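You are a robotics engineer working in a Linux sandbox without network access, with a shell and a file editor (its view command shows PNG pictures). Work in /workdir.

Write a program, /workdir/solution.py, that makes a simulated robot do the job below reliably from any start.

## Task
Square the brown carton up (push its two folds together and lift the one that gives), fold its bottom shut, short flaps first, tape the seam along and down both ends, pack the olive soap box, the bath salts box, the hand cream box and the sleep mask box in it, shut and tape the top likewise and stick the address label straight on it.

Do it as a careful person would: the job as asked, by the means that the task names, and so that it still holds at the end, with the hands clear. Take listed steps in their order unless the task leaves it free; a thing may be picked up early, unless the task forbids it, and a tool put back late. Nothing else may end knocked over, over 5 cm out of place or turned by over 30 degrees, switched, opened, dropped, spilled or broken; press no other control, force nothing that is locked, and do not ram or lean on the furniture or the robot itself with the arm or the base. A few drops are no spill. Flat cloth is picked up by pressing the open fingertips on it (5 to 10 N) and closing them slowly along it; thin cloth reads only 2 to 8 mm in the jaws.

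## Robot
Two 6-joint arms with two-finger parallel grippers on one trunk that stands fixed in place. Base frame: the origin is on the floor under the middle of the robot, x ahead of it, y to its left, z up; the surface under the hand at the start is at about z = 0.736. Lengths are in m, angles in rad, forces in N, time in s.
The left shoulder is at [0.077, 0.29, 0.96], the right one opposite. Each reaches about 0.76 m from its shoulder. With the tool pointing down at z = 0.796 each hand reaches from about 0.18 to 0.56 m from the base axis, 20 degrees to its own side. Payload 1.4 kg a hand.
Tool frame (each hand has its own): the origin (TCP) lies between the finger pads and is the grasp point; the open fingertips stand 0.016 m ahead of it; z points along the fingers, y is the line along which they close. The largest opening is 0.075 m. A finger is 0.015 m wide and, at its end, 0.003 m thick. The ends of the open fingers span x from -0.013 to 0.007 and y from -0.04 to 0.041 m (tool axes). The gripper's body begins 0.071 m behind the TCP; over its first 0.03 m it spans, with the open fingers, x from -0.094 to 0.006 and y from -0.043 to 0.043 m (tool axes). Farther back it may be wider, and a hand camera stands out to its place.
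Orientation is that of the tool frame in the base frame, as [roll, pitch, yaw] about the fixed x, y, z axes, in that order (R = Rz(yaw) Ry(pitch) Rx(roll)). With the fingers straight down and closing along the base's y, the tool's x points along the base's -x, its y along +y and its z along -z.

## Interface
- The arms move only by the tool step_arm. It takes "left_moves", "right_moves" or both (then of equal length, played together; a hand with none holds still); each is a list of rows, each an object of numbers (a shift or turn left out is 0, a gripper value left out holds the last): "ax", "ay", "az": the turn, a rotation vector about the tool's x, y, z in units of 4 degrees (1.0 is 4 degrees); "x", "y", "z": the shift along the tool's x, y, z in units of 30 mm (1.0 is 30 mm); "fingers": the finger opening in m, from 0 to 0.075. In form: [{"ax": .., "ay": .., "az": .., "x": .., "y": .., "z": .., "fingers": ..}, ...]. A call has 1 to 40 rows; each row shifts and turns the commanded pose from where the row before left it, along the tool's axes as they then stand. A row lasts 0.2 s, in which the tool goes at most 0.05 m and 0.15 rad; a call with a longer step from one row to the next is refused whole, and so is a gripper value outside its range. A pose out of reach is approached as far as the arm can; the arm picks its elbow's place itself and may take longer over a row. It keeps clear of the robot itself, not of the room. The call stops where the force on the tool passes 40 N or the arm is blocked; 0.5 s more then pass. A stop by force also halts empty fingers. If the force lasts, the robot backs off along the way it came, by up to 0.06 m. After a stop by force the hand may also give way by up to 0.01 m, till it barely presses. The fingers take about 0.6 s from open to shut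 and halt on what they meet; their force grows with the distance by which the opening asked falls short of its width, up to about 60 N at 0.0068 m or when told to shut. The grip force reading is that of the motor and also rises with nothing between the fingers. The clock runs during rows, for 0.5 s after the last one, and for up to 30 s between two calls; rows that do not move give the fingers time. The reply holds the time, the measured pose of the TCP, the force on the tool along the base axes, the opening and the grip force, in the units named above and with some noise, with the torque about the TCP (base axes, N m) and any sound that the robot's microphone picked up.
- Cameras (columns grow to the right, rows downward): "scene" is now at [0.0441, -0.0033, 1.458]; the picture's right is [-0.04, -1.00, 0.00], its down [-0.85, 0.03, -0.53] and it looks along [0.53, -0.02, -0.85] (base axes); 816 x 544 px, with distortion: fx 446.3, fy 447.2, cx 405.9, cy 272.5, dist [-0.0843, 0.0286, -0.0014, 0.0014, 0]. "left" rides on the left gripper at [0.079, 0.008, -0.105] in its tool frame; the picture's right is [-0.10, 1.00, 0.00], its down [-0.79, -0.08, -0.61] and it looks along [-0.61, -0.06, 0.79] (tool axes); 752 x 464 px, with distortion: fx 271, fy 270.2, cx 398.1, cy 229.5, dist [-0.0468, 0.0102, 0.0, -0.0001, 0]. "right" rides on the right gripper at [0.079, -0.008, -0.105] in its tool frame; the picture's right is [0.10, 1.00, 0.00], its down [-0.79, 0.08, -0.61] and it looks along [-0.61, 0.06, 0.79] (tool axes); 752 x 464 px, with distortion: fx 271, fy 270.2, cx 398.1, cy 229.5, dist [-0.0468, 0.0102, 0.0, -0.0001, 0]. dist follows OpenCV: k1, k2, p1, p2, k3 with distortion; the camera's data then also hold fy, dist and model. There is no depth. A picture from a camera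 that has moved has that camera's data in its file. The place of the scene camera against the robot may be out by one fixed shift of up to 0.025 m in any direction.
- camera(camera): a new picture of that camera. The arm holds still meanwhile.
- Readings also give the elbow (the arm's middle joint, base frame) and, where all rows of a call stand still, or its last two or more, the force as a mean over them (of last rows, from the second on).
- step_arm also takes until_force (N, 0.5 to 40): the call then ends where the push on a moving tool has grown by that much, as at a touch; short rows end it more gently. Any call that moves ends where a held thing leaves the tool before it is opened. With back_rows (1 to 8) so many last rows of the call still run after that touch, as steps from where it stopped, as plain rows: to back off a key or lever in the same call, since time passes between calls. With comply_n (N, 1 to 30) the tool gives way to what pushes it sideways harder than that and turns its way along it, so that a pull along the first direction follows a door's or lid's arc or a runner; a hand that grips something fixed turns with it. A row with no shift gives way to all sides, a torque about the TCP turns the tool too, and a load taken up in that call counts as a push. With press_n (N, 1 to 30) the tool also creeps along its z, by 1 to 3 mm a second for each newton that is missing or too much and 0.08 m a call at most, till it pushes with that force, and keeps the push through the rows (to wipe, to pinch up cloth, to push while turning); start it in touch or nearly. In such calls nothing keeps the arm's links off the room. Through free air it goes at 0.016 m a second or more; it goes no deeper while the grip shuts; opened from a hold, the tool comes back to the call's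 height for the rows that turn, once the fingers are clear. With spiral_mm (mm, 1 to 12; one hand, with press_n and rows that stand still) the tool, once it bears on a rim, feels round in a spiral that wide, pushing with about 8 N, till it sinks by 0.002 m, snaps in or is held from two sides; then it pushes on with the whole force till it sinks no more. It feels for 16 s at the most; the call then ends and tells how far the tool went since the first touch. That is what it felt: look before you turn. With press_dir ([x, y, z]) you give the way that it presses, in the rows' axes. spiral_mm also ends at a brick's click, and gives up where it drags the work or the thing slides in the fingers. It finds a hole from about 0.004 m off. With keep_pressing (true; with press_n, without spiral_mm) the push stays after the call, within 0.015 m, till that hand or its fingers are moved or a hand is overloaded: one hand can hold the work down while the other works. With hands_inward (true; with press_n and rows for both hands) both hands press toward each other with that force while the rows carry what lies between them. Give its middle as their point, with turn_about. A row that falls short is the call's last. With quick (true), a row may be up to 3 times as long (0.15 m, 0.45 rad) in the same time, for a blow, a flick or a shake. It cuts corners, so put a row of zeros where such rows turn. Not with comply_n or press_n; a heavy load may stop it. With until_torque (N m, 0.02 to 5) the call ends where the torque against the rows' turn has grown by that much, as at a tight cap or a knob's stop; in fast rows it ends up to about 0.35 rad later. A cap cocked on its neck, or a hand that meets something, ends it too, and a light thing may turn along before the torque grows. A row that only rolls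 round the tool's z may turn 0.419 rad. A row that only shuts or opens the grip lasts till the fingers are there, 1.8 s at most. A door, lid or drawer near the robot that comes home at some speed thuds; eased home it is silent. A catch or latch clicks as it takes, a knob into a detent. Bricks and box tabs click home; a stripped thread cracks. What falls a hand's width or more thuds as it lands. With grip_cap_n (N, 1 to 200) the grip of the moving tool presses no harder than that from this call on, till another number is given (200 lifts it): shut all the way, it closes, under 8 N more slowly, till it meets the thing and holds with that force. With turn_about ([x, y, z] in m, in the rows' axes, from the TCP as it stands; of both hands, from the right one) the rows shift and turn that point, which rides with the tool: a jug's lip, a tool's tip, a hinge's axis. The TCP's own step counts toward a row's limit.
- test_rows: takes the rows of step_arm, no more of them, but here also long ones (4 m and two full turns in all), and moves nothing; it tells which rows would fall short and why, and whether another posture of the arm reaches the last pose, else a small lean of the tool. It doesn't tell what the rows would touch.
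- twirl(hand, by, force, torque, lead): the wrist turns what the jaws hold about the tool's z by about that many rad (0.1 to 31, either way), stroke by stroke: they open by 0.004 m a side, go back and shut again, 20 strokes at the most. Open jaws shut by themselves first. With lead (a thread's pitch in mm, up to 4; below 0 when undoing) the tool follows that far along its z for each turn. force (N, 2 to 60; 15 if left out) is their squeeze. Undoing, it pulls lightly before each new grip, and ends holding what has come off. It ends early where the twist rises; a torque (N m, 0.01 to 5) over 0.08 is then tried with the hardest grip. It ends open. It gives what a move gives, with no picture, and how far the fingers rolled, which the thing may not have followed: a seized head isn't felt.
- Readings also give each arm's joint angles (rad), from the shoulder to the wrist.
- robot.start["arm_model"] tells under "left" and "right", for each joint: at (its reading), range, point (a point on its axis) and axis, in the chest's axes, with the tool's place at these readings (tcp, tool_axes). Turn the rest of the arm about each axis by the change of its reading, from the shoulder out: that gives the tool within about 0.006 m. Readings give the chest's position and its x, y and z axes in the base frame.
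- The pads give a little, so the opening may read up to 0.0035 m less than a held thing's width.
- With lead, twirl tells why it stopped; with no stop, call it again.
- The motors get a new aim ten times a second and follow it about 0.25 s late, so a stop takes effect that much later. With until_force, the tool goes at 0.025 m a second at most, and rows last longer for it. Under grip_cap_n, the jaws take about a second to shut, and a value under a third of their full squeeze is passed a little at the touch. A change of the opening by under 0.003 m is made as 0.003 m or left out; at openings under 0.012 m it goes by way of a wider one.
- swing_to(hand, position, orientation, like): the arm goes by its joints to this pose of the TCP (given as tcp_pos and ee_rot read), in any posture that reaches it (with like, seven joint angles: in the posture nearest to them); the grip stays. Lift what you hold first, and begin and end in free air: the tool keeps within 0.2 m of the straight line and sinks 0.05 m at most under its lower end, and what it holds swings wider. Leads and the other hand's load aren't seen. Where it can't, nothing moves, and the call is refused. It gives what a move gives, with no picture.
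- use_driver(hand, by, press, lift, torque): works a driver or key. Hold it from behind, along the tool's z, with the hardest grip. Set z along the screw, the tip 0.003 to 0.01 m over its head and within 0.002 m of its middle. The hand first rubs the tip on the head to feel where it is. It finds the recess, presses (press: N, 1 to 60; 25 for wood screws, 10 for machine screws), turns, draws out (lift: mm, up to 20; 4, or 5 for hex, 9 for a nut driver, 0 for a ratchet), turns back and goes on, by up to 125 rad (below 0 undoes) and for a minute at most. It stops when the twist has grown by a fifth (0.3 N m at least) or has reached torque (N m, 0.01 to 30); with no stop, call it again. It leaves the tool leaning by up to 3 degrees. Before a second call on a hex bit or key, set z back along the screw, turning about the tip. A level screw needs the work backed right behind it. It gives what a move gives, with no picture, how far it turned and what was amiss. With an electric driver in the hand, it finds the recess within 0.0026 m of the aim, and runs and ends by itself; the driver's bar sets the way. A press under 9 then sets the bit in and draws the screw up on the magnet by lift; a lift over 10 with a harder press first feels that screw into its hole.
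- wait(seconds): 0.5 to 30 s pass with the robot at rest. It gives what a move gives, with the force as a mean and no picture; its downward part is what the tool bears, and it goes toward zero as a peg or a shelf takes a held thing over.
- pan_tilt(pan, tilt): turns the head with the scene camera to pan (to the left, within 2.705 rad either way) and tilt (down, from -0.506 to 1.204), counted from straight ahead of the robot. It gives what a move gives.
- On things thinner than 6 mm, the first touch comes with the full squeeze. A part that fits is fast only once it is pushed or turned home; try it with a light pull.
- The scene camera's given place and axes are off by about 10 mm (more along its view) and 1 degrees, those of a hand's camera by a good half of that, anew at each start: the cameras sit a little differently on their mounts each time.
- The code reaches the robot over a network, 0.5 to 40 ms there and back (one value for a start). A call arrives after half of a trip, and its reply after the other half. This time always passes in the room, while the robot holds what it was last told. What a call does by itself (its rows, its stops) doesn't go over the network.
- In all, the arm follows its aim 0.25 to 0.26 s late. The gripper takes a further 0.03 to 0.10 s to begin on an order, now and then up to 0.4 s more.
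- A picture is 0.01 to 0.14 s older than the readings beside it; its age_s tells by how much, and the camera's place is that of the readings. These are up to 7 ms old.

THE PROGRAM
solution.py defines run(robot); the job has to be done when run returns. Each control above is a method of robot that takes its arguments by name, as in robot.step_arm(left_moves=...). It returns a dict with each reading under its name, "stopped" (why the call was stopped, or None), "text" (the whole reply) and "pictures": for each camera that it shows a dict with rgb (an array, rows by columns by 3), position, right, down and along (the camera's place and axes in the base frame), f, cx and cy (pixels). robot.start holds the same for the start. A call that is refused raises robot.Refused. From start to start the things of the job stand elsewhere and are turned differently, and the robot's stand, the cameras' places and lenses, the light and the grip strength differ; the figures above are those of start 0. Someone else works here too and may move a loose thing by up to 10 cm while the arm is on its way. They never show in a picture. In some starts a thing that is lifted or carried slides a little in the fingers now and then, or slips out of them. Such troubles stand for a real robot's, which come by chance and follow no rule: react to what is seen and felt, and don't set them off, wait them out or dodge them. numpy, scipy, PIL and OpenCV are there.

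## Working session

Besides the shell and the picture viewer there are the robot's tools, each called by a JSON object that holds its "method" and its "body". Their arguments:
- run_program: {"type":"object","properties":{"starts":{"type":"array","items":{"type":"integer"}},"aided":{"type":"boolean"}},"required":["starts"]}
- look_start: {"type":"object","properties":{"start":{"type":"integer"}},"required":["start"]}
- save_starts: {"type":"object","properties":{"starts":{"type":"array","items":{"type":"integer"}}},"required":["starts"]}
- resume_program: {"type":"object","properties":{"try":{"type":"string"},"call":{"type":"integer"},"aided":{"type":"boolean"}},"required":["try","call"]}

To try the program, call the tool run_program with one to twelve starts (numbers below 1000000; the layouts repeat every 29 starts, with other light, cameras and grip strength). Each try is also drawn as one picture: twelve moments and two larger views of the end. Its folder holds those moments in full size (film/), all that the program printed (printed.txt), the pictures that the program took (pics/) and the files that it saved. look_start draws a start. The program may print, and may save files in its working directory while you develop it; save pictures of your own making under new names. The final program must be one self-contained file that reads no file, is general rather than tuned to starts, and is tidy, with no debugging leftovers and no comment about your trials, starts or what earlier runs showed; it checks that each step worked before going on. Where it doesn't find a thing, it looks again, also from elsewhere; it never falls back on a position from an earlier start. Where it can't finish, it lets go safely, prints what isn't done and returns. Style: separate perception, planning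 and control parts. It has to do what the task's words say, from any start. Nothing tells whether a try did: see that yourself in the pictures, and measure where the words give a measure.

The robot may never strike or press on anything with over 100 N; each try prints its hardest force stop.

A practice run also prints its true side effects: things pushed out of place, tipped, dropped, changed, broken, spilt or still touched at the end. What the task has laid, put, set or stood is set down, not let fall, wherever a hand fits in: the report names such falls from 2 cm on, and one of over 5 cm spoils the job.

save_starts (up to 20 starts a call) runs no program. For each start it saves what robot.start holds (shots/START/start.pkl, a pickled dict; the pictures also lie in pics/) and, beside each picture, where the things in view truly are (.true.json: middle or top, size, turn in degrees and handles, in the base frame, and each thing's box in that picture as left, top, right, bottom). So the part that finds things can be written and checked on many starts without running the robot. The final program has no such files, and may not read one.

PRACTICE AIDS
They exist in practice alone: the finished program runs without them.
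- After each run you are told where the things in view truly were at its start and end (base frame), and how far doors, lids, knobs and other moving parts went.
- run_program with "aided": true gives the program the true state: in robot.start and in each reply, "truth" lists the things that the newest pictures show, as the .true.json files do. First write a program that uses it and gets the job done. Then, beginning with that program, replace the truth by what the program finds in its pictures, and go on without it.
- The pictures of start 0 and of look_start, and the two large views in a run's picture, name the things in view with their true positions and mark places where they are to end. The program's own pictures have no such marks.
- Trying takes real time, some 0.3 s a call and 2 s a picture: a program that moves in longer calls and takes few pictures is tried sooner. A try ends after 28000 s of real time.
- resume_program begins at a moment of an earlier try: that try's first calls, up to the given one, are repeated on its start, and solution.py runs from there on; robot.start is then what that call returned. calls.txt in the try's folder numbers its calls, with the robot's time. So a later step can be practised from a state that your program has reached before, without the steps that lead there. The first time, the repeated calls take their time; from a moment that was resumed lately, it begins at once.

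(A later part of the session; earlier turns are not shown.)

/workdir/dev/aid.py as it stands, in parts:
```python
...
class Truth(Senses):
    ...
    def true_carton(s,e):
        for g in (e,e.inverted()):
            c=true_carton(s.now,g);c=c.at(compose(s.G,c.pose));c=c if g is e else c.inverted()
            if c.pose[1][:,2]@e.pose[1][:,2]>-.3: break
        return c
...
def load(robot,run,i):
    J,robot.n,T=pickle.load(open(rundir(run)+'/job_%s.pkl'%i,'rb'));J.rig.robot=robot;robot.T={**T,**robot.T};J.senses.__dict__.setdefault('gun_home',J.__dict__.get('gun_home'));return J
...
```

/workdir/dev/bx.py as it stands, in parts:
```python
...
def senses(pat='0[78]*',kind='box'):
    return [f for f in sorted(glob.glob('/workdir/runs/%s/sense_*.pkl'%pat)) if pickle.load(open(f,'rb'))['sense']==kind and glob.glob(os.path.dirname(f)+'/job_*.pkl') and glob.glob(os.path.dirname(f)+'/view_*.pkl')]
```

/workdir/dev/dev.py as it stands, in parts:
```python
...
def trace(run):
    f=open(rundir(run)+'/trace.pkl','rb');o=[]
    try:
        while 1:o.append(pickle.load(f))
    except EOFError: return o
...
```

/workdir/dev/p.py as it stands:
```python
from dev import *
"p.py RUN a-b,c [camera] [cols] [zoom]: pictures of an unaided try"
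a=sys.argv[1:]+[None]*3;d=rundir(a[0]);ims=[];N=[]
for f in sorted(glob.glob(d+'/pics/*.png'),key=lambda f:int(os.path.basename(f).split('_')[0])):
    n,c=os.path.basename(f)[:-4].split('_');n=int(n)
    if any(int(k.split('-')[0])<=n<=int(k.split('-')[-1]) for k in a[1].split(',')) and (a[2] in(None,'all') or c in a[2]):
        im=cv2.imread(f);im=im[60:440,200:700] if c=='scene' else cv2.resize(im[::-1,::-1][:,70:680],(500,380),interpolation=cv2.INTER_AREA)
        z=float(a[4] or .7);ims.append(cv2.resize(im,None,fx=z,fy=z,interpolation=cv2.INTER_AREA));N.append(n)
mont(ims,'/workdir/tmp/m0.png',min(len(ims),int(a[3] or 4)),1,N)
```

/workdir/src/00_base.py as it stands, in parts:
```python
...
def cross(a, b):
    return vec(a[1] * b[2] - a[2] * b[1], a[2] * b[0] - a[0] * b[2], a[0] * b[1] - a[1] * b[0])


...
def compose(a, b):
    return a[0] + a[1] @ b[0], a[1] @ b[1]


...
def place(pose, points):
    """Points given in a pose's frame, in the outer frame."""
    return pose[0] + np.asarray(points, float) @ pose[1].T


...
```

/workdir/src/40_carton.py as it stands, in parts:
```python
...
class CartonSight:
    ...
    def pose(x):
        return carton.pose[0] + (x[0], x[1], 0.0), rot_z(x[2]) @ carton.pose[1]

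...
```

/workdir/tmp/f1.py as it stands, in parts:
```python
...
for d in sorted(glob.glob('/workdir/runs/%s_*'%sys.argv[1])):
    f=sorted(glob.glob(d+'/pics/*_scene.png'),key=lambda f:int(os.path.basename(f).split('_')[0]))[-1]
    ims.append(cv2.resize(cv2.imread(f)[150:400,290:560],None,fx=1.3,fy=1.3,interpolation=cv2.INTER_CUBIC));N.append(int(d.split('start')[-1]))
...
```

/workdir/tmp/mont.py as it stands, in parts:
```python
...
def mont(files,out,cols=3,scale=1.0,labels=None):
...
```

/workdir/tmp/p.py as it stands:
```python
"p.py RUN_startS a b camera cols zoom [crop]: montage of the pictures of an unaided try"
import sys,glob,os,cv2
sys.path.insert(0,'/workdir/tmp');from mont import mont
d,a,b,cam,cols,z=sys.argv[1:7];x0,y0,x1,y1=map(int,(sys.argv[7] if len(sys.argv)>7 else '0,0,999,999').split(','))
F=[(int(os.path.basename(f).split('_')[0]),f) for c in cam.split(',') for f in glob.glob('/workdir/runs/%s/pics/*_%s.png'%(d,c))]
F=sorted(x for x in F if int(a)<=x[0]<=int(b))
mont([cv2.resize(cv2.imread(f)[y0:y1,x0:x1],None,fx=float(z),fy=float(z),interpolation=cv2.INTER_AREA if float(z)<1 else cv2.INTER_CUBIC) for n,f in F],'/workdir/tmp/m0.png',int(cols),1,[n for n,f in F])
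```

```bash
cd /workdir && cat > tmp/ro.py <<'E'
import sys,glob,pickle;sys.path.insert(0,'/workdir/dev')
from aid import *
def recs(d):
    with open(d+'/trace.pkl','rb') as f:
        while 1:
            try: yield pickle.load(f)
            except EOFError: return
for d in sorted(glob.glob('/workdir/runs/'+sys.argv[1])):
    if not os.path.exists(d+'/trace.pkl'): continue
    J=pickle.load(open(sorted(glob.glob(d+'/job_c*.pkl'))[-1],'rb'))[0];G=J.senses.G
    R=[r for r in recs(d) if r['where'].startswith('roll_over')]
    groups=[];
    for r in R:
        if not groups or r['n']-groups[-1][-1]['n']>4: groups.append([])
        groups[-1].append(r)
    out=[]
    for g in groups:
        g=g[-7:];A=[];tips=None
        for r in g:
            try: c=true_carton(r['T'])
            except Exception: A.append('?');continue
            c=c.at(compose(G,c.pose));z=c.pose[1][:,2];x=c.pose[1][:,0];x=x*np.sign(-x[1]);y=np.cross(UP,x)
            A.append('%.0f'%(deg(np.arctan2(z@y,z[2])+.5)%360-28.6))
            if len(A) in(1,2):
                yy=np.cross(z,x)
                A[-1]+=''.join('(%.0f,%.0f)'%tuple(1000*(place(r['pose'][h],TIP)-c.pose[0])@np.c_[yy,z]) for h in HANDS)
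        out.append(' '.join(A[:5]+A[-1:]))
    print(d.split('/')[-1][4:],' | '.join(out))
E
python3 tmp/ro.py '101_*'; python3 tmp/ro.py '09[68]_*'
```

```text
start101 0(-13,-16)(-10,-16) 10(-15,-16)(-12,-15) 53 89 90 90 | 90(-3,-22)(3,-23) 99(-3,-22)(3,-22) 134 170 180 180
start102 -0(-11,-15)(-14,-12) 15(-12,-17)(-15,-11) 59 93 90 90 | 90(-1,-24)(1,-23) 99(-1,-24)(0,-24) 161 197 180 180
start103 -0(-10,-8)(-15,-20) 9(-13,-10)(-17,-20) 49 92 90 90 | 90(3,-24)(2,-23) 100(3,-24)(3,-24) 136 172 180 180
start104 0(-11,-13)(-12,-11) 9(-10,-13)(-13,-11) 45 82 90 90 | 90(-1,-22)(-0,-23) 100(-1,-22)(-1,-22) 137 173 180 180
start105 -0(-12,-14)(-11,-11) 9(-15,-15)(-13,-11) 45 79 90 90 | 90(-3,-24)(1,-24) 99(-3,-24)(0,-25) 134 173 180 180
start106 0(-12,-11)(-10,-15) 10(-14,-12)(-11,-14) 47 82 90 90 | 90(-5,-21)(2,-27) 99(-5,-20)(-1,-25) 134 169 180 180
start107 0(-13,-14)(-12,-13) 10(-13,-15)(-13,-12) 49 81 90 90 | 90(-5,-24)(3,-26) 102(-6,-24)(2,-25) 142 177 180 180
start108 0(-16,-16)(-12,-14) 9(-18,-17)(-12,-13) 45 80 90 90 | 90(1,-23)(2,-24) 104(1,-24)(1,-24) 144 181 180 180
start109 0(-13,-13)(-12,-13) 10(-14,-14)(-13,-14) 45 72 90 90 | 90(2,-22)(2,-27) 101(1,-22)(2,-27) 143 179 180 180
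start110 -0(-12,-12)(-12,-9) 10(-13,-12)(-14,-10) 55 73 90 90 | 90(-1,-25)(2,-27) 100(-2,-25)(1,-28) 136 173 180 180
start111 0(-12,-13)(-13,-12) 10(-12,-13)(-14,-12) 47 83 90 90 | 90(5,-25)(-219,11) 90(5,-25)(11,-35) 90 90 90 90 | 90(2,-25)(-221,39) 90(2,-25)(21,-44) 90 90 90 90 | 90(5,-24)(-221,37) 90(7,-26)(17,-41) 90 90 90 90 | 90(-3,-25)(25,-37) 101(-3,-25)(2,-31) 222 186 180 180
start112 0(-15,-12)(-11,-9) 10(-16,-13)(-13,-10) 46 81 90 90 | 90(-3,-23)(-0,-27) 99(-3,-22)(1,-26) 135 171 180 180
start69 0(-13,-14)(-13,-17) 10(-14,-14)(-15,-18) 51 86 90 90 | 90(-2,-23)(2,-24) 100(-3,-24)(2,-25) 221 223 174 180
start70 -0(-12,-13)(-12,-13) 10(-12,-13)(-13,-12) 47 83 90 90 | 90(-1,-24)(-1,-24) 99(-2,-24)(-1,-25) 136 172 180 180
start73 -0(-12,-15)(-10,-15) 10(-11,-16)(-10,-14) 46 82 90 90 | 90(-1,-21)(3,-25) 100(-1,-21)(2,-26) 137 175 180 180
start80 0(-14,-11)(-14,-10) 10(-17,-12)(-15,-10) 43 73 90 90 | 90(1,-24)(2,-25) 115(1,-26)(1,-27) 168 198 180 180
start81 -0(-12,-11)(-11,-11) 10(-10,-11)(-11,-11) 47 81 90 90 | 90(1,-25)(2,-26) 99(-1,-26)(-0,-26) 136 172 180 180
start82 0(-13,-10)(-14,-7) 10(-13,-10)(-16,-8) 46 81 90 90 | 90(-1,-24)(17,-41) 100(-1,-25)(17,-48) 168 192 180 180
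start83 -0(-13,-14)(-14,-12) 10(-16,-15)(-14,-12) 47 82 90 90 | 90(-1,-22)(-2,-26) 100(-1,-23)(-2,-26) 136 172 180 180
start84 0(-12,-13)(-12,-12) 10(-13,-14)(-13,-12) 46 81 90 90 | 90(-2,-24)(0,-24) 100(-2,-24)(-0,-24) 135 171 180 180
start85 -0(-9,-12)(-13,-16) 9(-11,-14)(-15,-18) 62 95 90 90 | 90(2,-23)(5,-24) 99(2,-23)(6,-25) 135 171 180 180
start86 0(-13,-11)(-13,-15) 10(-11,-12)(-15,-15) 46 81 90 90 | 90(-2,-26)(2,-25) 99(-4,-25)(1,-22) 136 171 180 180
start87 
start88 0(-13,-15)(-12,-15) 9(-12,-15)(-13,-15) 51 86 90 90 | 90(1,-24)(2,-25) 100(1,-23)(1,-25) 136 171 180 180
start100 0(-16,-17)(-15,-14) 10(-17,-18)(-16,-14) 52 87 90 90 | 90(2,-24)(3,-24) 100(3,-24)(4,-25) 136 172 180 180
start89 -0(-9,-14)(-9,-16) 10(-9,-15)(-10,-16) 45 79 90 90 | 90(-7,-19)(5,-24) 99(-7,-20)(5,-24) 180 207 180 180
start90 0(-11,-11)(-11,-10) 10(-11,-13)(-12,-10) 47 68 90 90 | 90(-2,-24)(0,-24) 100(-4,-24)(-1,-24) 136 172 180 180
start91 -0(-15,-11)(-11,-13) 9(-14,-12)(-12,-13) 46 80 90 90 | 90(-6,-27)(2,-25) 103(-6,-27)(0,-26) 150 186 180 180
start92 -0(-12,-13)(-12,-14) 12(-14,-14)(-13,-14) 46 80 90 90 | 90(0,-24)(-0,-21) 100(0,-24)(1,-21) 143 178 180 180
start93 0(-12,-13)(-12,-12) 10(-13,-14)(-13,-13) 46 81 90 90 | 90(-1,-24)(-2,-24) 99(-1,-24)(-2,-24) 136 171 180 180
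start94 0(-13,-12)(-13,-12) 9(-13,-12)(-13,-11) 47 82 90 90 | 90(-3,-23)(-1,-23) 99(-4,-23)(-2,-22) 134 170 180 180
start95 -0(-10,-17)(-13,-16) 11(-12,-17)(-22,-15) 47 82 90 90 | 90(3,-24)(4,-13) 112(2,-25)(-4,-18) 161 196 180 180
start96 -0(-13,-11)(-12,-7) 11(-14,-11)(-14,-8) 47 82 90 90 | 90(1,-24)(-1,-23) 100(0,-24)(-1,-23) 136 171 180 180
start97 0(-10,-16)(-10,-14) 10(-9,-17)(-10,-14) 47 84 90 90 | 90(-1,-24)(-1,-21) 100(-1,-23)(-1,-22) 213 204 180 180
start98 0(-14,-14)(-12,-14) 10(-17,-14)(-14,-14) 39 75 90 90 | 90(3,-23)(2,-25) 99(4,-23)(3,-26) 221 219 180 180
start99 -0(-12,-16)(-13,-16) 10(-11,-17)(-12,-15) 46 81 90 90 | 90(-3,-24)(-1,-24) 100(-4,-24)(-2,-25) 158 197 180 180
```

```bash
cd /workdir && cat runs/103_start121/printed.txt; rm -f tmp/m0.png; python3 tmp/p.py 103_start121 291 293 scene,left,right 2 1; ls runs/103_start121/pics | sed -n '575,600p' | tr '\n' ' '
```

```text
Trouble with shutting and taping the bottom: the tape does not hold all the way.
Trouble with shutting and taping the bottom: the right hand has slipped or is caught.
Trouble with shutting and taping the bottom: the tape does not hold all the way.
Trouble with shutting and taping the bottom: the arms have no room for it.
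Trouble with shutting and taping the bottom: the arms have no room for it.
Trouble with shutting and taping the bottom: the arms have no room for it.
Trouble with shutting and taping the bottom: the arms have no room for it.
Trouble with shutting and taping the bottom: the arms have no room for it.
Not done: shutting and taping the bottom, turning the carton over, packing the olive soap box, packing the bath salts box, packing the hand cream box, packing the sleep mask box, shutting and taping the top, sticking the label on.
648_right.json 648_right.png 
```

View /workdir/tmp/m0.png

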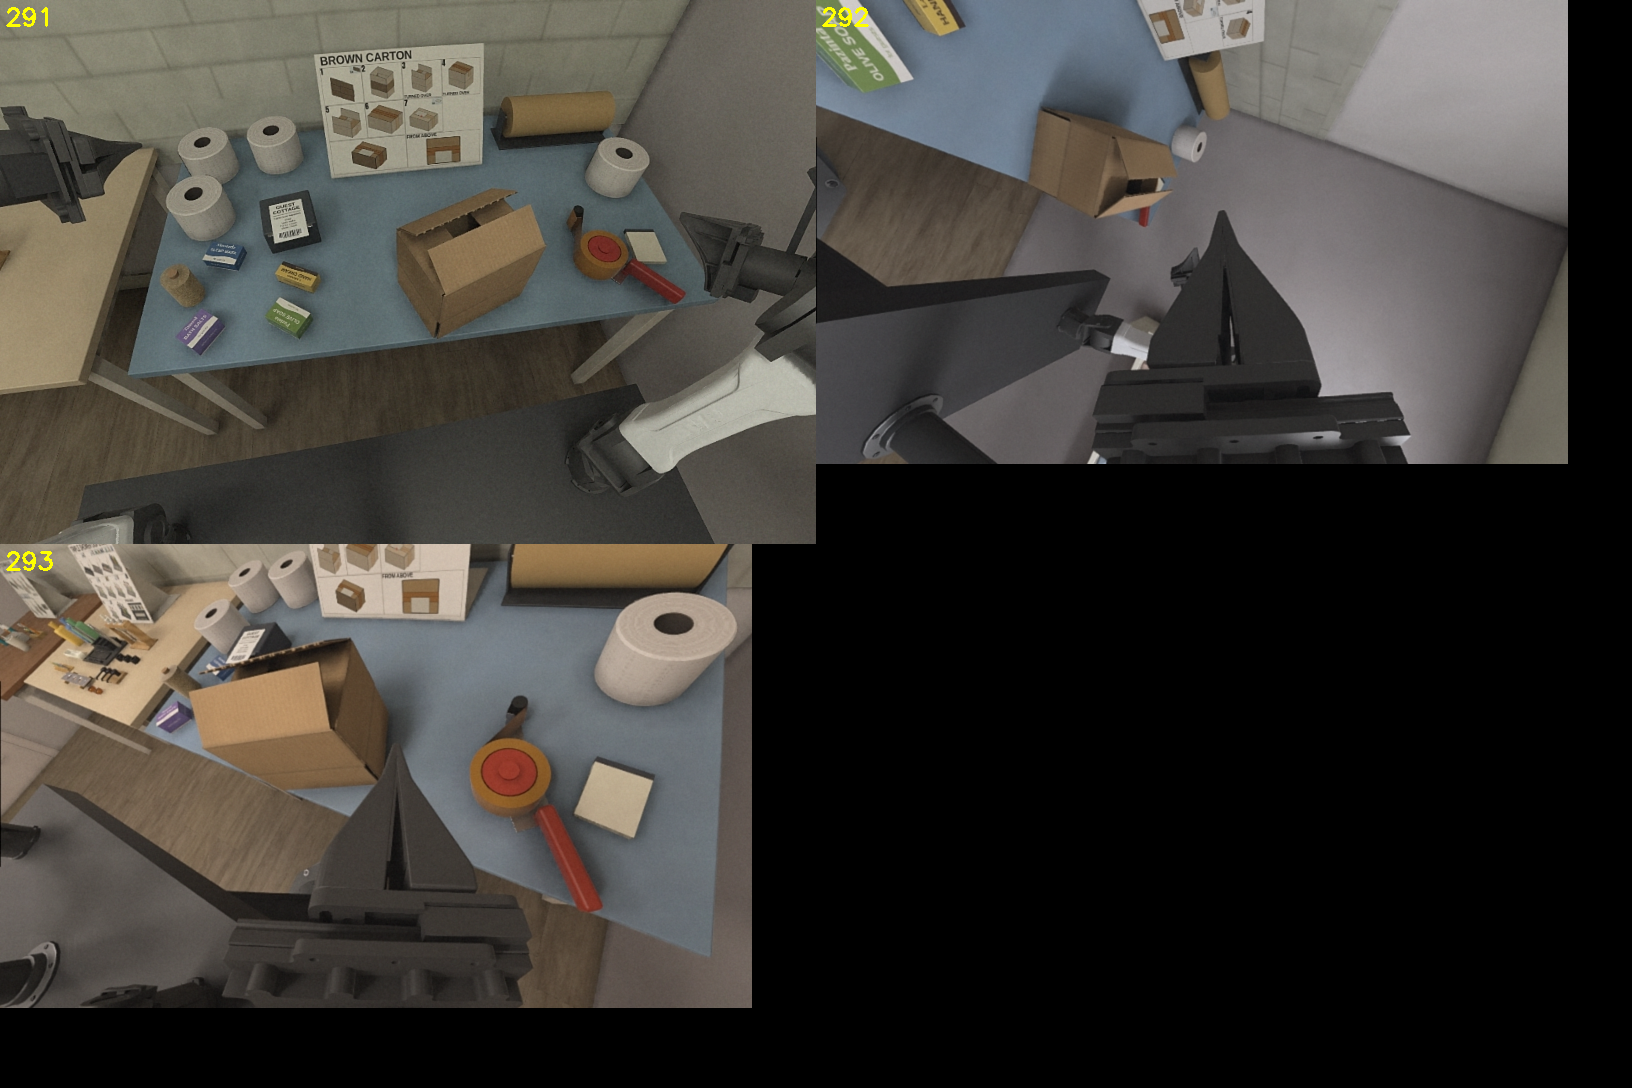

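```bash
cd /workdir && ls runs/103_start121/pics | grep scene.png | tr '\n' ' ' | sed 's/_scene.png//g'; rm -f tmp/m0.png; python3 tmp/p.py 103_start121 205 540 scene 6 0.62 340,90,760,380
```

```text
000 006 065 072 100 107 117 140 145 157 165 181 185 207 223 229 239 244 248 288 291 294 297 300 303 306 309 315 326 332 341 347 357 363 367 393 396 399 402 405 408 411 414 420 431 437 446 451 455 493 496 499 502 505 508 511 514 517 520 523 526 529 532 535 538 541 544 547 550 553 556 559 562 565 568 571 574 577 580 583 586 589 592 595 598 601 604 607 610 613 616 621 630 636 646 
```

View /workdir/tmp/m0.png

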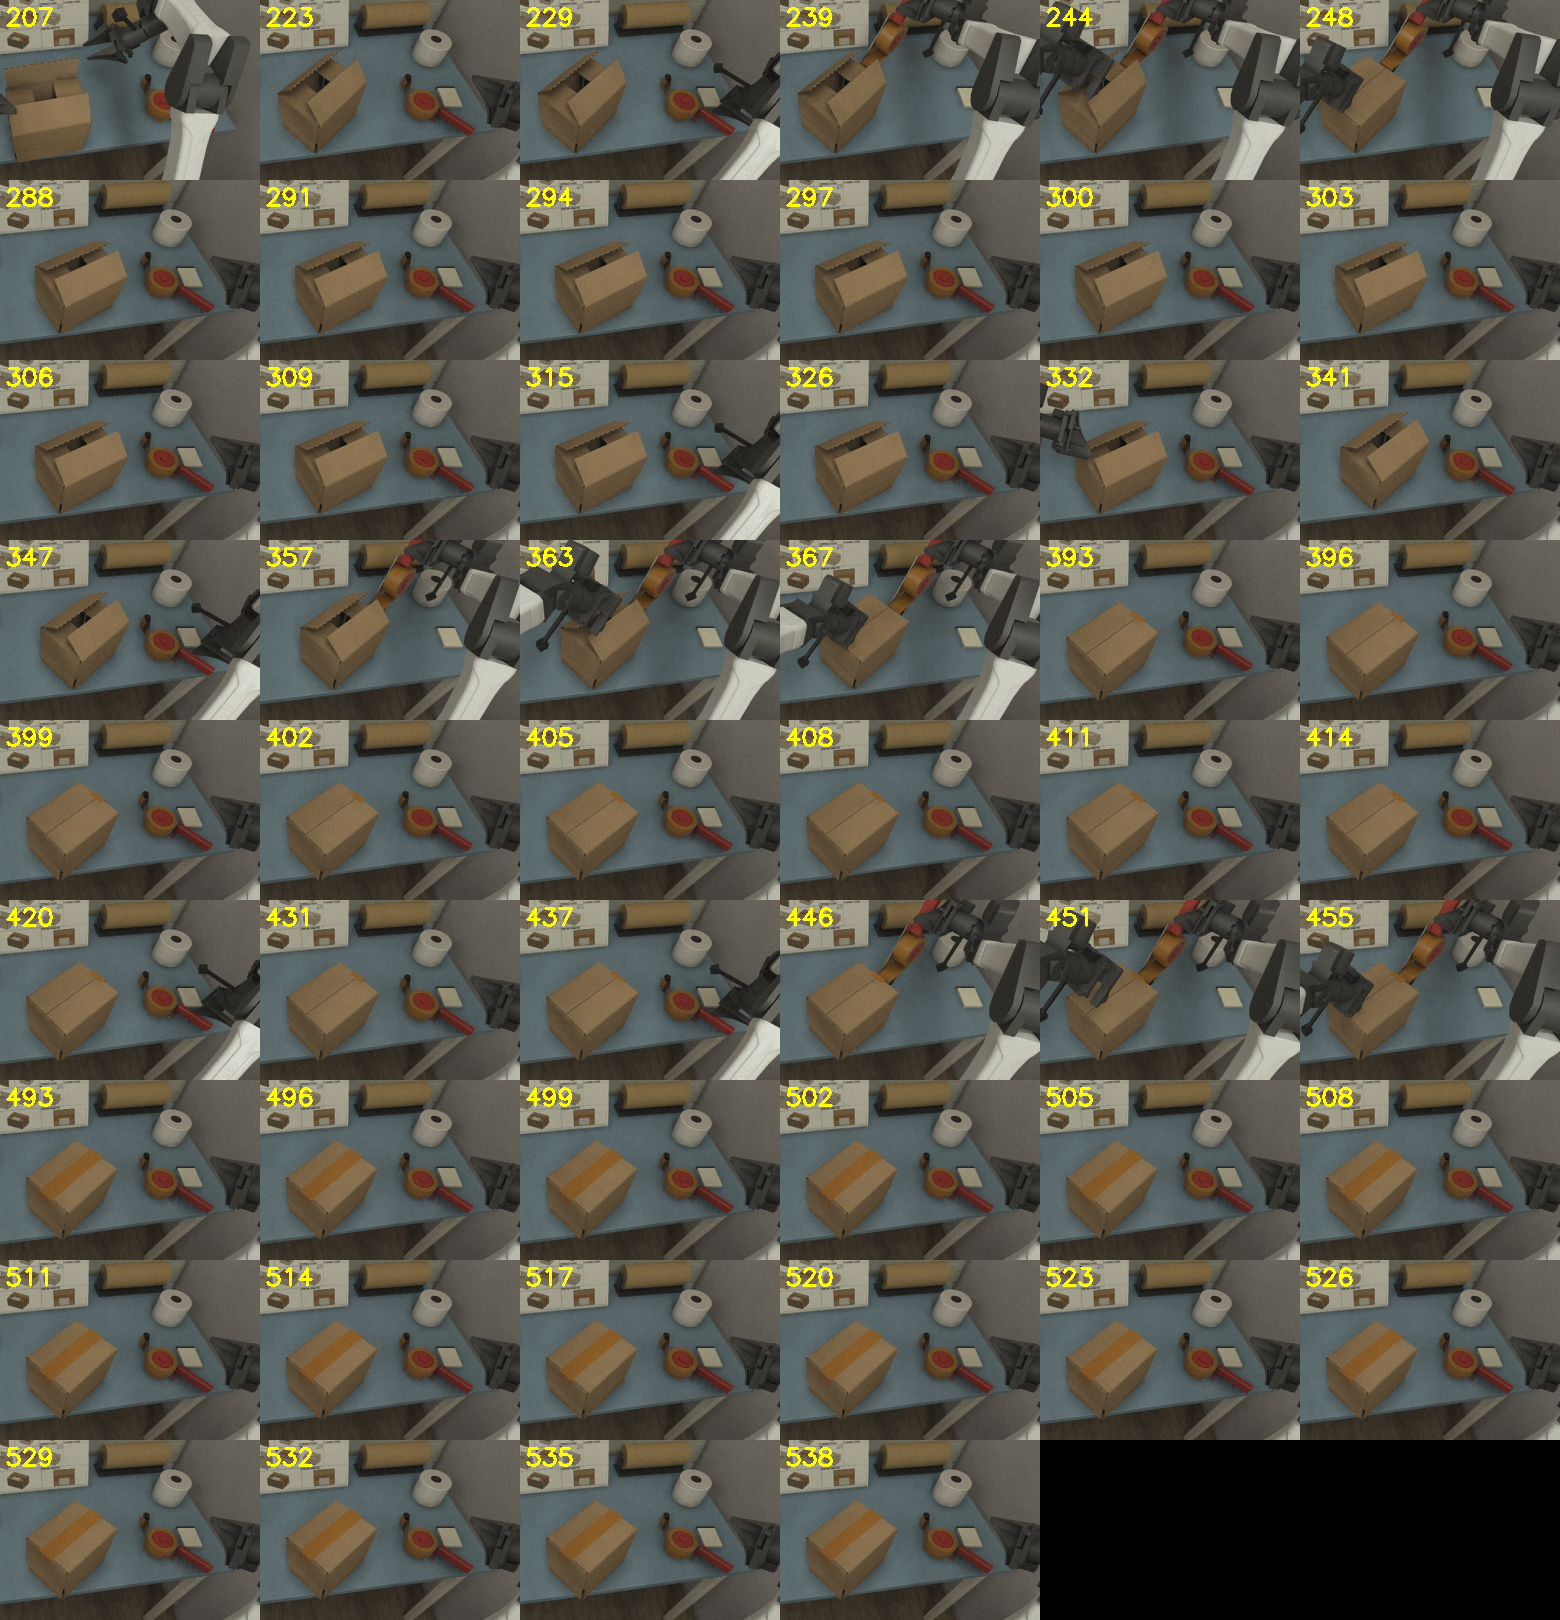

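```bash
cd /workdir && rm -f tmp/m0.png; python3 - <<'E'
import sys,cv2;sys.path.insert(0,'tmp');from mont import mont
d='runs/103_start121/pics/'
I=[cv2.imread(d+'496_scene.png')[170:370,360:560],cv2.imread(d+'497_left.png')[60:260,190:390],cv2.imread(d+'498_right.png')[70:270,170:370]]
mont([cv2.resize(i,None,fx=2,fy=2,interpolation=cv2.INTER_CUBIC) for i in I],'tmp/m0.png',3,1,[496,497,498])
E
```

```text
(no output)
```

View /workdir/tmp/m0.png

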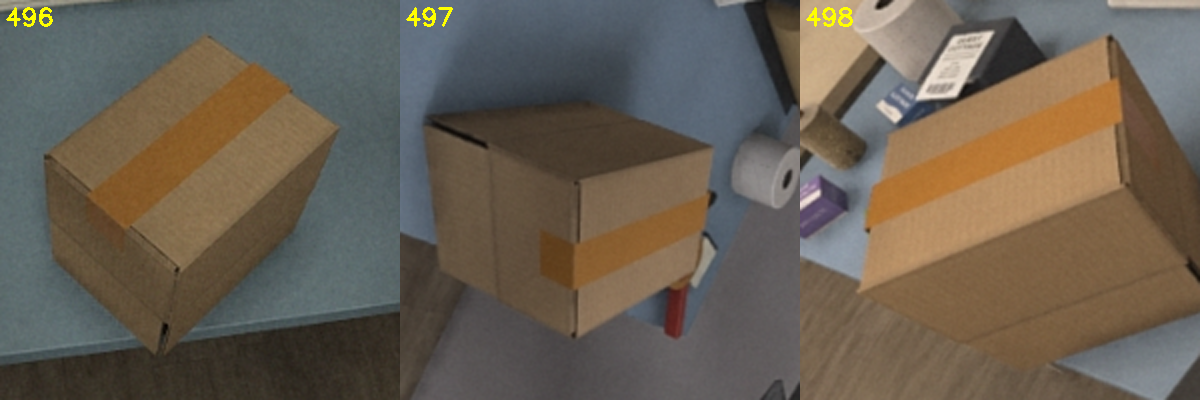

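```bash
cd /workdir && cat src/50_plan.py src/55_rehearse.py; cat dev/gd.py; cat runs/103_start124/printed.txt | cut -c1-260 | head -4
```

```text
# ======================================================================================
# Planning: what is in the way, and ways round it
# ======================================================================================

TRUNK = [((vec(*middle), np.eye(3)), vec(*half)) for middle, half in (
    ((-0.1, 0.0, 0.6), (0.249, 0.512, 0.287)), ((-0.03, 0.0, 1.2), (0.072, 0.052, 0.3)), ((0.0, 0.0, 1.45), (0.112, 0.102, 0.102)))]
GUARD = 0.018       # the robot keeps its commanded poses this far from its trunk and from each other


def box_gaps(boxes, centres):
    """The distance of each point from each box, below 0 inside; boxes by points."""
    middles, axes, halves = boxes
    beyond = np.abs((centres[None] - middles[:, None]) @ axes) - halves[:, None]
    return norm(np.maximum(beyond, 0), axis=2) + np.minimum(beyond.max(2), 0)


def filling(halves, radius):
    """Balls (x, y, z, radius) that fill a box round the origin."""
    axes = [np.linspace(-half, half, 1 + int(np.ceil(half / max(0.8 * radius, 0.01)))) for half in np.maximum(np.subtract(halves, radius), 0)]
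    return np.array(list(itertools.product(*axes, [radius])))


def arms_apart(*postures):
    """By how much the two arms are farther apart than they must be."""
    return min((cdist(a[0], b[0]) - b[1] - a[1][:, None]).min() - least for a, b, least in zip(*postures, (0.008, GUARD)))


class Space:
    """The room that the arms have: between the table, the robot itself and the things, given as boxes."""

    def __init__(self, rig, table, boxes, **widths):
        self.arm, self.load, self.table, self.things, self.boxes = rig.arm, dict(rig.load), table, boxes, stacked(TRUNK + boxes)
        self.columns = stacked(TRUNK + [(pose, half + (np.abs(pose[1][2]) > 0.7)) for pose, half in boxes])
        self.widths = {hand: max(widths.get(hand, 0.0), rig.width(hand)) for hand in HANDS}
        self.poses = {hand: rig.aim[hand][:2] for hand in HANDS}
        self.trunk, self.resting = stacked(TRUNK), {hand: self.posture(hand, rig.joints(hand)) for hand in HANDS}

    def posture(self, hand, q, width=None, load=None, push=np.zeros(3)):
        """An arm's balls, where they truly are and where the robot is told to have them."""
        arm, width, load = self.arm[hand], self.widths[hand] if width is None else width, load or self.load[hand]
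        told = arm.to_reading(q) + (arm.strain(q, load, push) if push.any() else 0)
        return arm.balls(q, width, load), NOMINAL[hand].balls(told, width)

    def clearance(self, centres, radii, sideways=False):
        """The least distance of some balls to the things and the trunk."""
        return (np.minimum(self.table.clearance(centres), box_gaps(self.columns if sideways else self.boxes, centres).min(0)) - radii).min()

    def guard_room(self, hand, centres, radii):
        """How much farther than the robot demands an arm is from the trunk, and its hand from its own upper arm."""
        shoulder = NOMINAL[hand].shoulder
        own = (cdist(centres[:-14], np.vstack([centres[-5:], shoulder, shoulder - 0.05 * UP])).min(1) - radii[:-14]).min() - 0.04
        return min(own, (box_gaps(self.trunk, centres) - radii).min()) - GUARD

    def gaps(self, hand, q):
        """The least distances of an arm to each of the things, and of what it carries to the table's edge."""
        (centres, radii), told = posture = self.posture(hand, q)
        return np.append((box_gaps(self.boxes, centres) - radii).min(1), [
            (self.table.clearance(centres) - radii).min(), (centres[:, 2] - radii).min() - self.table.height, self.guard_room(hand, *told),
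            arms_apart(posture, self.resting[OTHER[hand]]), self.table.inset(centres[:1 + len(self.load[hand].balls)]).mean() if self.load[hand].weight else 1])

    def route(self, hand, start, goal, margin=0.02):
        """Joint angles to pass on the way from start to goal: over the things, else along two random trees; or None."""
        arm, gaps = self.arm[hand], partial(self.gaps, hand)
        ends = [(q, np.minimum(margin, gaps(q)) - 0.002) for q in (start, goal)]

        def reach(a, b):
            """How far it is free from a toward b, as a fraction."""
            count = 1 + int(np.abs((b - a) * (1, 1, 1, 0.6, 0.5, 0.4)).max() / 0.035)
            for k in range(1, count + 1):
                q = a + (b - a) * k / count
                if (gaps(q) < np.minimum(*(least + 0.03 * norm(q - end) for end, least in ends)).clip(max=margin)).any():
                    return (k - 1) / count
            return 1.0

        for lifts in sorted(itertools.product((0.0, 0.06, 0.13, 0.2), repeat=2), key=sum):
            raised = [above(arm.forward(q), lift) for q, lift in zip((start, goal), lifts) if lift]
            way = [start, *map(arm.joints, raised), goal]
            if all(arm.slack(pose) > 0.02 for pose in raised) and all(reach(a, b) == 1 for a, b in zip(way, way[1:])):
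                return way[1:]
        rng, trees = np.random.default_rng(0), [[[start]], [[goal]]]
        low, high = JOINT_MIN + arm.offset + 0.03, JOINT_MAX + arm.offset - 0.03
        low[2] = 0.45
        for attempt in range(600):
            target = np.clip(rng.normal(start + (goal - start) * rng.random(), 0.25 + attempt / 300), low, high)
            for tree in trees[::1 - 2 * (attempt % 2)]:
                branch = min(tree, key=lambda branch: norm(branch[-1] - target))
                part = reach(branch[-1], target)
                if part == 0:
                    break
                target = branch[-1] + (target - branch[-1]) * part
                tree.append(branch + [target])
            if part == 1:
                stops = trees[0][-1] + trees[1][-1][-2::-1]
                stops = [a + (b - a) * t for a, b in zip(stops, stops[1:]) for t in (0, 1 / 3, 2 / 3)] + [goal]
                way = [0]
                while way[-1] < len(stops) - 1:
                    way.append(next((k for k in range(len(stops) - 1, way[-1] + 1, -1)
                                     if reach(stops[way[-1]], stops[k]) == 1), way[-1] + 1))
                return [stops[k] for k in way[1:]]
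        return None

    def viewpoints(self, hand, target, count, distances=(0.28, 0.48), margin=0.06):
        """Joint angles, as unlike each other as can be, at which a hand's camera sees a point beside its own fingers."""
        rng, good = np.random.default_rng(1), []
        eye, along, down = vec(0.079, 0.008 * SIDE[hand], -0.105), vec(-0.61, -0.06 * SIDE[hand], 0.79), vec(-0.79, 0.0, -0.61)
        for tried in range(12000):
            R = tool(rng.uniform(-130, 130), rng.uniform(-10, 60), rng.uniform(-70, 70))
            sight = R @ unit(along + rng.uniform(-0.5, -0.2) * down + rng.uniform(-0.4, 0.4) * Y)
            pose = holding(target - rng.uniform(*distances) * max(1, 0.75 + tried / 16000) * sight, R, eye)
            if sight[2] < -0.5 and self.arm[hand].slack(pose) > 0.12 and self.gaps(hand, self.arm[hand].joints(pose)).min() > margin:
                good.append(self.arm[hand].joints(pose))
            if len(good) > count * max(15 - tried / 400, 4):
                break
        chosen = good[:1]
        while len(chosen) < min(count, len(good)):
            chosen.append(good[cdist(good, chosen).min(1).argmax()])
        return chosen

    def free_places(self, wish, spread, balls, feet, margin):
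        """Level poses on the table, the nearest to a wish first, in which a thing's balls are clear of the others."""
        for z in sorted(np.random.default_rng(2).normal(0, 1, (1500, 3)), key=norm):
            pose = wish[0] + (*(z[:2] * spread[:2]), 0.0), rot_z(z[2] * spread[2]) @ wish[1]
            if self.table.inset(place(pose, feet)).min() > 0.012 and self.clearance(place(pose, balls[:, :3]), balls[:, 3], True) > margin:
                yield pose


# ======================================================================================
# Planning: rehearsing a manoeuvre to find its free choices
# ======================================================================================
# A manoeuvre is a function of an actor, `do`. It is played many times on a Rehearsal, which only notes how much room
# the arms have, and then once on a Performance, which moves the robot.

WATCH = {"left": (vec(0.42, 0.21, 1.22), tool(-52, 66, 72)), "right": (vec(0.34, -0.51, 1.05), tool(30, 64, 204))}
ROOMY, TIGHT, HOPELESS = 0.012, 0.004, -0.035     # the room that is aimed at, that which will do, and that which is given up


class Actor:
    """What a manoeuvre tells about its circumstances, and the choices that were made for it."""

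    def __init__(self, chosen):
        self.chosen, self.asked, self.stage, self.work = chosen, Counter(), 0, []

    def key(self, bounds):
        self.asked[bounds, self.stage] += 1
        return bounds + (self.asked[bounds, self.stage], self.stage)

    def choose(self, low, usual, high):
        """A number that the planner may pick."""
        return self.chosen.get(self.key((low, usual, high)), usual)

    def among(self, boxes):
        """Name the boxes of the work: the fingertips and loads may touch them, and the hands come close."""
        self.work = list(boxes)

    def ahead(self, manoeuvre, *arguments):
        """Name a manoeuvre that is to follow, and must be left room."""

    def mind(self, *eases):
        """Name further distances that must be kept above 0."""

    def fit_in(self, pose, balls, feet=()):
        """Name a pose of the work in which its balls must be clear of the things and its feet on the table."""


class Rehearsal(Actor):
    """Plays a manoeuvre in the mind. `seen` holds what its first looks showed; what came before them is done with."""

    def __init__(self, space, chosen, seen, memory):
        super().__init__(chosen)
        self.space, self.seen, self.memory = space, list(seen), memory
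        self.free, self.eases, self.own_count = [], [], None
        self.poses, self.widths, self.loads = dict(space.poses), dict(space.widths), dict(space.load)
        self.among([])

    def key(self, bounds):
        key = super().key(bounds)
        self.free += [key] * (not self.seen)
        return key

    def among(self, boxes):
        self.work = stacked(list(boxes) or TRUNK)
        self.work_key = hash(b"".join(part.tobytes() for part in self.work))

    def see(self, sense, expected, *details):
        return self.seen.pop(0) if self.seen else expected

    def ahead(self, manoeuvre, *arguments):
        self.own_count, self.stage = self.own_count or len(self.eases), self.stage + 1
        self.rest(*HANDS)
        manoeuvre(self, *arguments)

    def room(self, hand, pose):
        """The room of an arm at a pose in several respects, and its posture there."""
        width, load, push = self.widths[hand], self.loads[hand], push_of(pose)
        key = hand, width, self.work_key, hash(b"".join(part.tobytes() for part in (*pose, load.balls)))
        if key not in self.memory:
            arm, held = self.space.arm[hand], len(load.balls)
            q = arm.joints(pose)
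            (centres, radii), told = posture = self.space.posture(hand, q, width, load, push)
            margins = arm.margins(pose, arm.strain(q, load, push) if push.any() else 0.0)
            allowed = np.full(len(radii), ROOMY - TIGHT)
            allowed[:held + 2 * len(FINGER_BALLS)] = [ROOMY] * held + 2 * [1.0 if z > -0.02 else ROOMY for z in FINGER_BALLS[:, 2]]
            gaps = (self.space.clearance(centres, radii), self.space.guard_room(hand, *told),
                    (centres[:, 2] - radii + allowed).min() - self.space.table.height, (box_gaps(self.work, centres) - radii + allowed).min())
            self.memory[key] = np.append(0.1 * margins, gaps), posture
        return self.memory[key]

    def reach(self, poses, parts=1):
        """Note the least room on the way to some poses, tried at so many points."""
        eases = []
        for part in range(0 if self.seen else parts, 0, -1):
            now = {hand: pose if part == parts else blend(self.poses[hand], pose, part / parts) for hand, pose in poses.items()}
            rooms = {hand: self.room(hand, pose) for hand, pose in {**self.poses, **now}.items()}
            eases.append(np.concatenate([rooms[hand][0] for hand in poses] + [[arms_apart(rooms["left"][1], rooms["right"][1])]]))
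        self.eases += [np.min(eases, 0)] if eases else []
        self.poses.update(poses)

    def mind(self, *eases):
        self.eases += [] if self.seen else [vec(*eases)]

    def fit_in(self, pose, balls, feet=()):
        pose = above(pose, self.space.table.height + 0.02 - pose[0][2]) if len(feet) else pose
        self.mind(self.space.clearance(place(pose, balls[:, :3]), balls[:, 3], sideways=len(feet) > 0),
                  *self.space.table.inset(place(pose, np.reshape(feet, (-1, 3)))))

    def travel(self, fingers=None, **poses):
        for hand, pose in poses.items():
            self.widths[hand] = self.widths[hand] if fingers is None else fingers
            self.reach({hand: pose})

    def rest(self, *hands):
        for hand in hands:
            self.poses[hand], self.widths[hand] = WATCH[hand], 0.0

    def move(self, step, fingers=None, hold=0, steer=(), settle=(), within=0.0, **ways):
        self.widths.update(fingers or {})
        ways = {hand: way if isinstance(way, list) else [way] for hand, way in ways.items()}
        for leg in range(max(map(len, ways.values()))):
            poses = {hand: way[min(leg, len(way) - 1)] for hand, way in ways.items()}
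            self.reach(poses, 1 + int(max(norm(pose[0] - self.poses[hand][0]) for hand, pose in poses.items()) / 0.055))

    def grip(self, **openings):
        self.move(0.0, openings, **{hand: self.poses[hand] for hand in openings})

    def take(self, hand, thickness, load=Load(), most=200):
        self.widths[hand], self.loads[hand] = thickness, load

    def bear(self, hand, load):
        self.loads[hand] = load

    def withdraw(self, hand, way):
        self.move(0.0, **{hand: way})

    def release(self, hand, by):
        self.loads[hand] = Load()
        self.grip(**{hand: min(self.widths[hand] + by, OPEN)})


class Plan:
    """A manoeuvre with the choices that give it the most room."""

    def __init__(self, space, manoeuvre, chosen=()):
        self.space, self.manoeuvre, self.chosen, self.seen, self.memory = space, manoeuvre, dict(chosen), [], {}

    def within(self, space):
        """The same plan among other things."""
        return Plan(space, self.manoeuvre, self.chosen)

    def hints(self):
        """The choices as the manoeuvre that follows asks for them."""
        return {**self.chosen, **{(*key[:-1], key[-1] - 1): value for key, value in self.chosen.items() if key[-1]}}

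    def rehearse(self, chosen=()):
        rehearsal = Rehearsal(self.space, {**self.chosen, **dict(chosen)}, self.seen, self.memory)
        self.manoeuvre(rehearsal)
        return rehearsal

    def ease(self, with_following=True):
        """The least room in what is left to do; below 0 it fails."""
        rehearsal = self.rehearse()
        return min((eases.min() for eases in rehearsal.eases[:None if with_following else rehearsal.own_count]), default=ROOMY)

    def improve(self, attempt=0, rounds=25):
        """Improve the choices that are still open: from those so far; in later attempts after a leap in one, or in all at random."""
        keys = self.rehearse().free
        if not keys:
            return
        low, usual, high = np.array(keys)[:, :3].T

        def shortfalls(z):
            x = low + (z - 1) * (high - low)
            rehearsal = self.rehearse(zip(keys, x))
            eases, own = np.concatenate(rehearsal.eases), sum(map(len, rehearsal.eases[:rehearsal.own_count]))
            lacks = (np.maximum(ROOMY - eases, 0) + 4 * np.maximum(TIGHT - eases, 0)) / ROOMY
            return np.r_[lacks[:own], 3 * np.arcsinh(lacks[own:] / 3), (x - usual) / (high - low)]

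        now = 1 + np.clip((vec(*(self.chosen.get(key, key[1]) for key in keys)) - low) / (high - low), 0.01, 0.99)
        start, before = np.clip(now + np.random.default_rng(attempt).normal(0, 0.25 * min(attempt, 1), len(keys)), 1.01, 1.99), shortfalls(now)
        if attempt % 2:
            leaps = [np.where(one, end, now) for one in np.eye(len(keys)) for end in (1.1, 1.9)]
            start = min(leaps, key=lambda z: shortfalls(z) ** 2 @ np.where(before > 1, 1, 0.05))
        fit = least_squares(shortfalls, start, bounds=(1, 2), diff_step=0.003, ftol=0.01, xtol=0.001, max_nfev=rounds)
        if 2 * fit.cost < before @ before:
            self.chosen.update(zip(keys, low + (fit.x - 1) * (high - low)))
        self.memory.clear()


def best_plan(space, manoeuvres, attempts=1, wanted=TIGHT, hints=()):
    """The plan for one of some manoeuvres that has room enough, else for that with the most. Hints are earlier choices."""
    plans = [max((Plan(space, manoeuvre, chosen) for chosen in ({}, hints)), key=lambda plan: min(plan.ease(), wanted)) for manoeuvre in manoeuvres]
    if not plans:
        raise Unfinished("there is no room for it")
    for attempt, plan in itertools.product(range(attempts), sorted(plans, key=lambda plan: -min(plan.ease(), -ROOMY))):
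        if (HOPELESS if attempt else -np.inf) < plan.ease() < ROOMY:
            plan.improve(attempt)
        if plan.ease() > wanted:
            return plan
    return max(plans, key=Plan.ease)
"gd.py run call: what is nearest to the trunk or the other arm where the guard stopped"
from aid import *
run=sys.argv[1];J=pickle.load(open(sorted(glob.glob(rundir(run)+'/job_c*.pkl'))[0],'rb'))[0]
for d in trace(run):
    if 'out of reach' in d['text']:
        B={}
        for h in HANDS:
            q=J.rig.arm[h].to_reading(J.rig.arm[h].joints(d['pose'][h]));c,r=B[h]=NOMINAL[h].balls(q,d['w'][h]);g=box_gaps(stacked(TRUNK),c)-r;i,k=np.unravel_index(g.argmin(),g.shape)
            c2,r2=J.rig.arm[h].balls(J.rig.arm[h].joints(d['pose'][h]),d['w'][h])
            print(d['n'],d['where'],h,'trunk',i,'ball',k,'of',len(r),c[k].round(3),'gap %.1f (true arm %.1f)'%(g.min()*1000,(box_gaps(stacked(TRUNK),c2)-r2).min()*1000),'aim off',np.round(apart(d['pose'][h],d['aim'][h]),3))
        g=cdist(B['left'][0],B['right'][0])-B['right'][1]-B['left'][1][:,None];print('  arms %.1f'%(g.min()*1000-18),np.unravel_index(g.argmin(),g.shape))
Trouble with packing the olive soap box: an arm was stopped: stopped in row 4 (right hand): the held thing left the tool; the commanded pose is now the measured one.
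Trouble with packing the bath salts box: an arm was stopped: out of reach.
Trouble with packing the bath salts box: an arm was stopped: out of reach.
Trouble with packing the bath salts box: an arm was stopped: out of reach.
```

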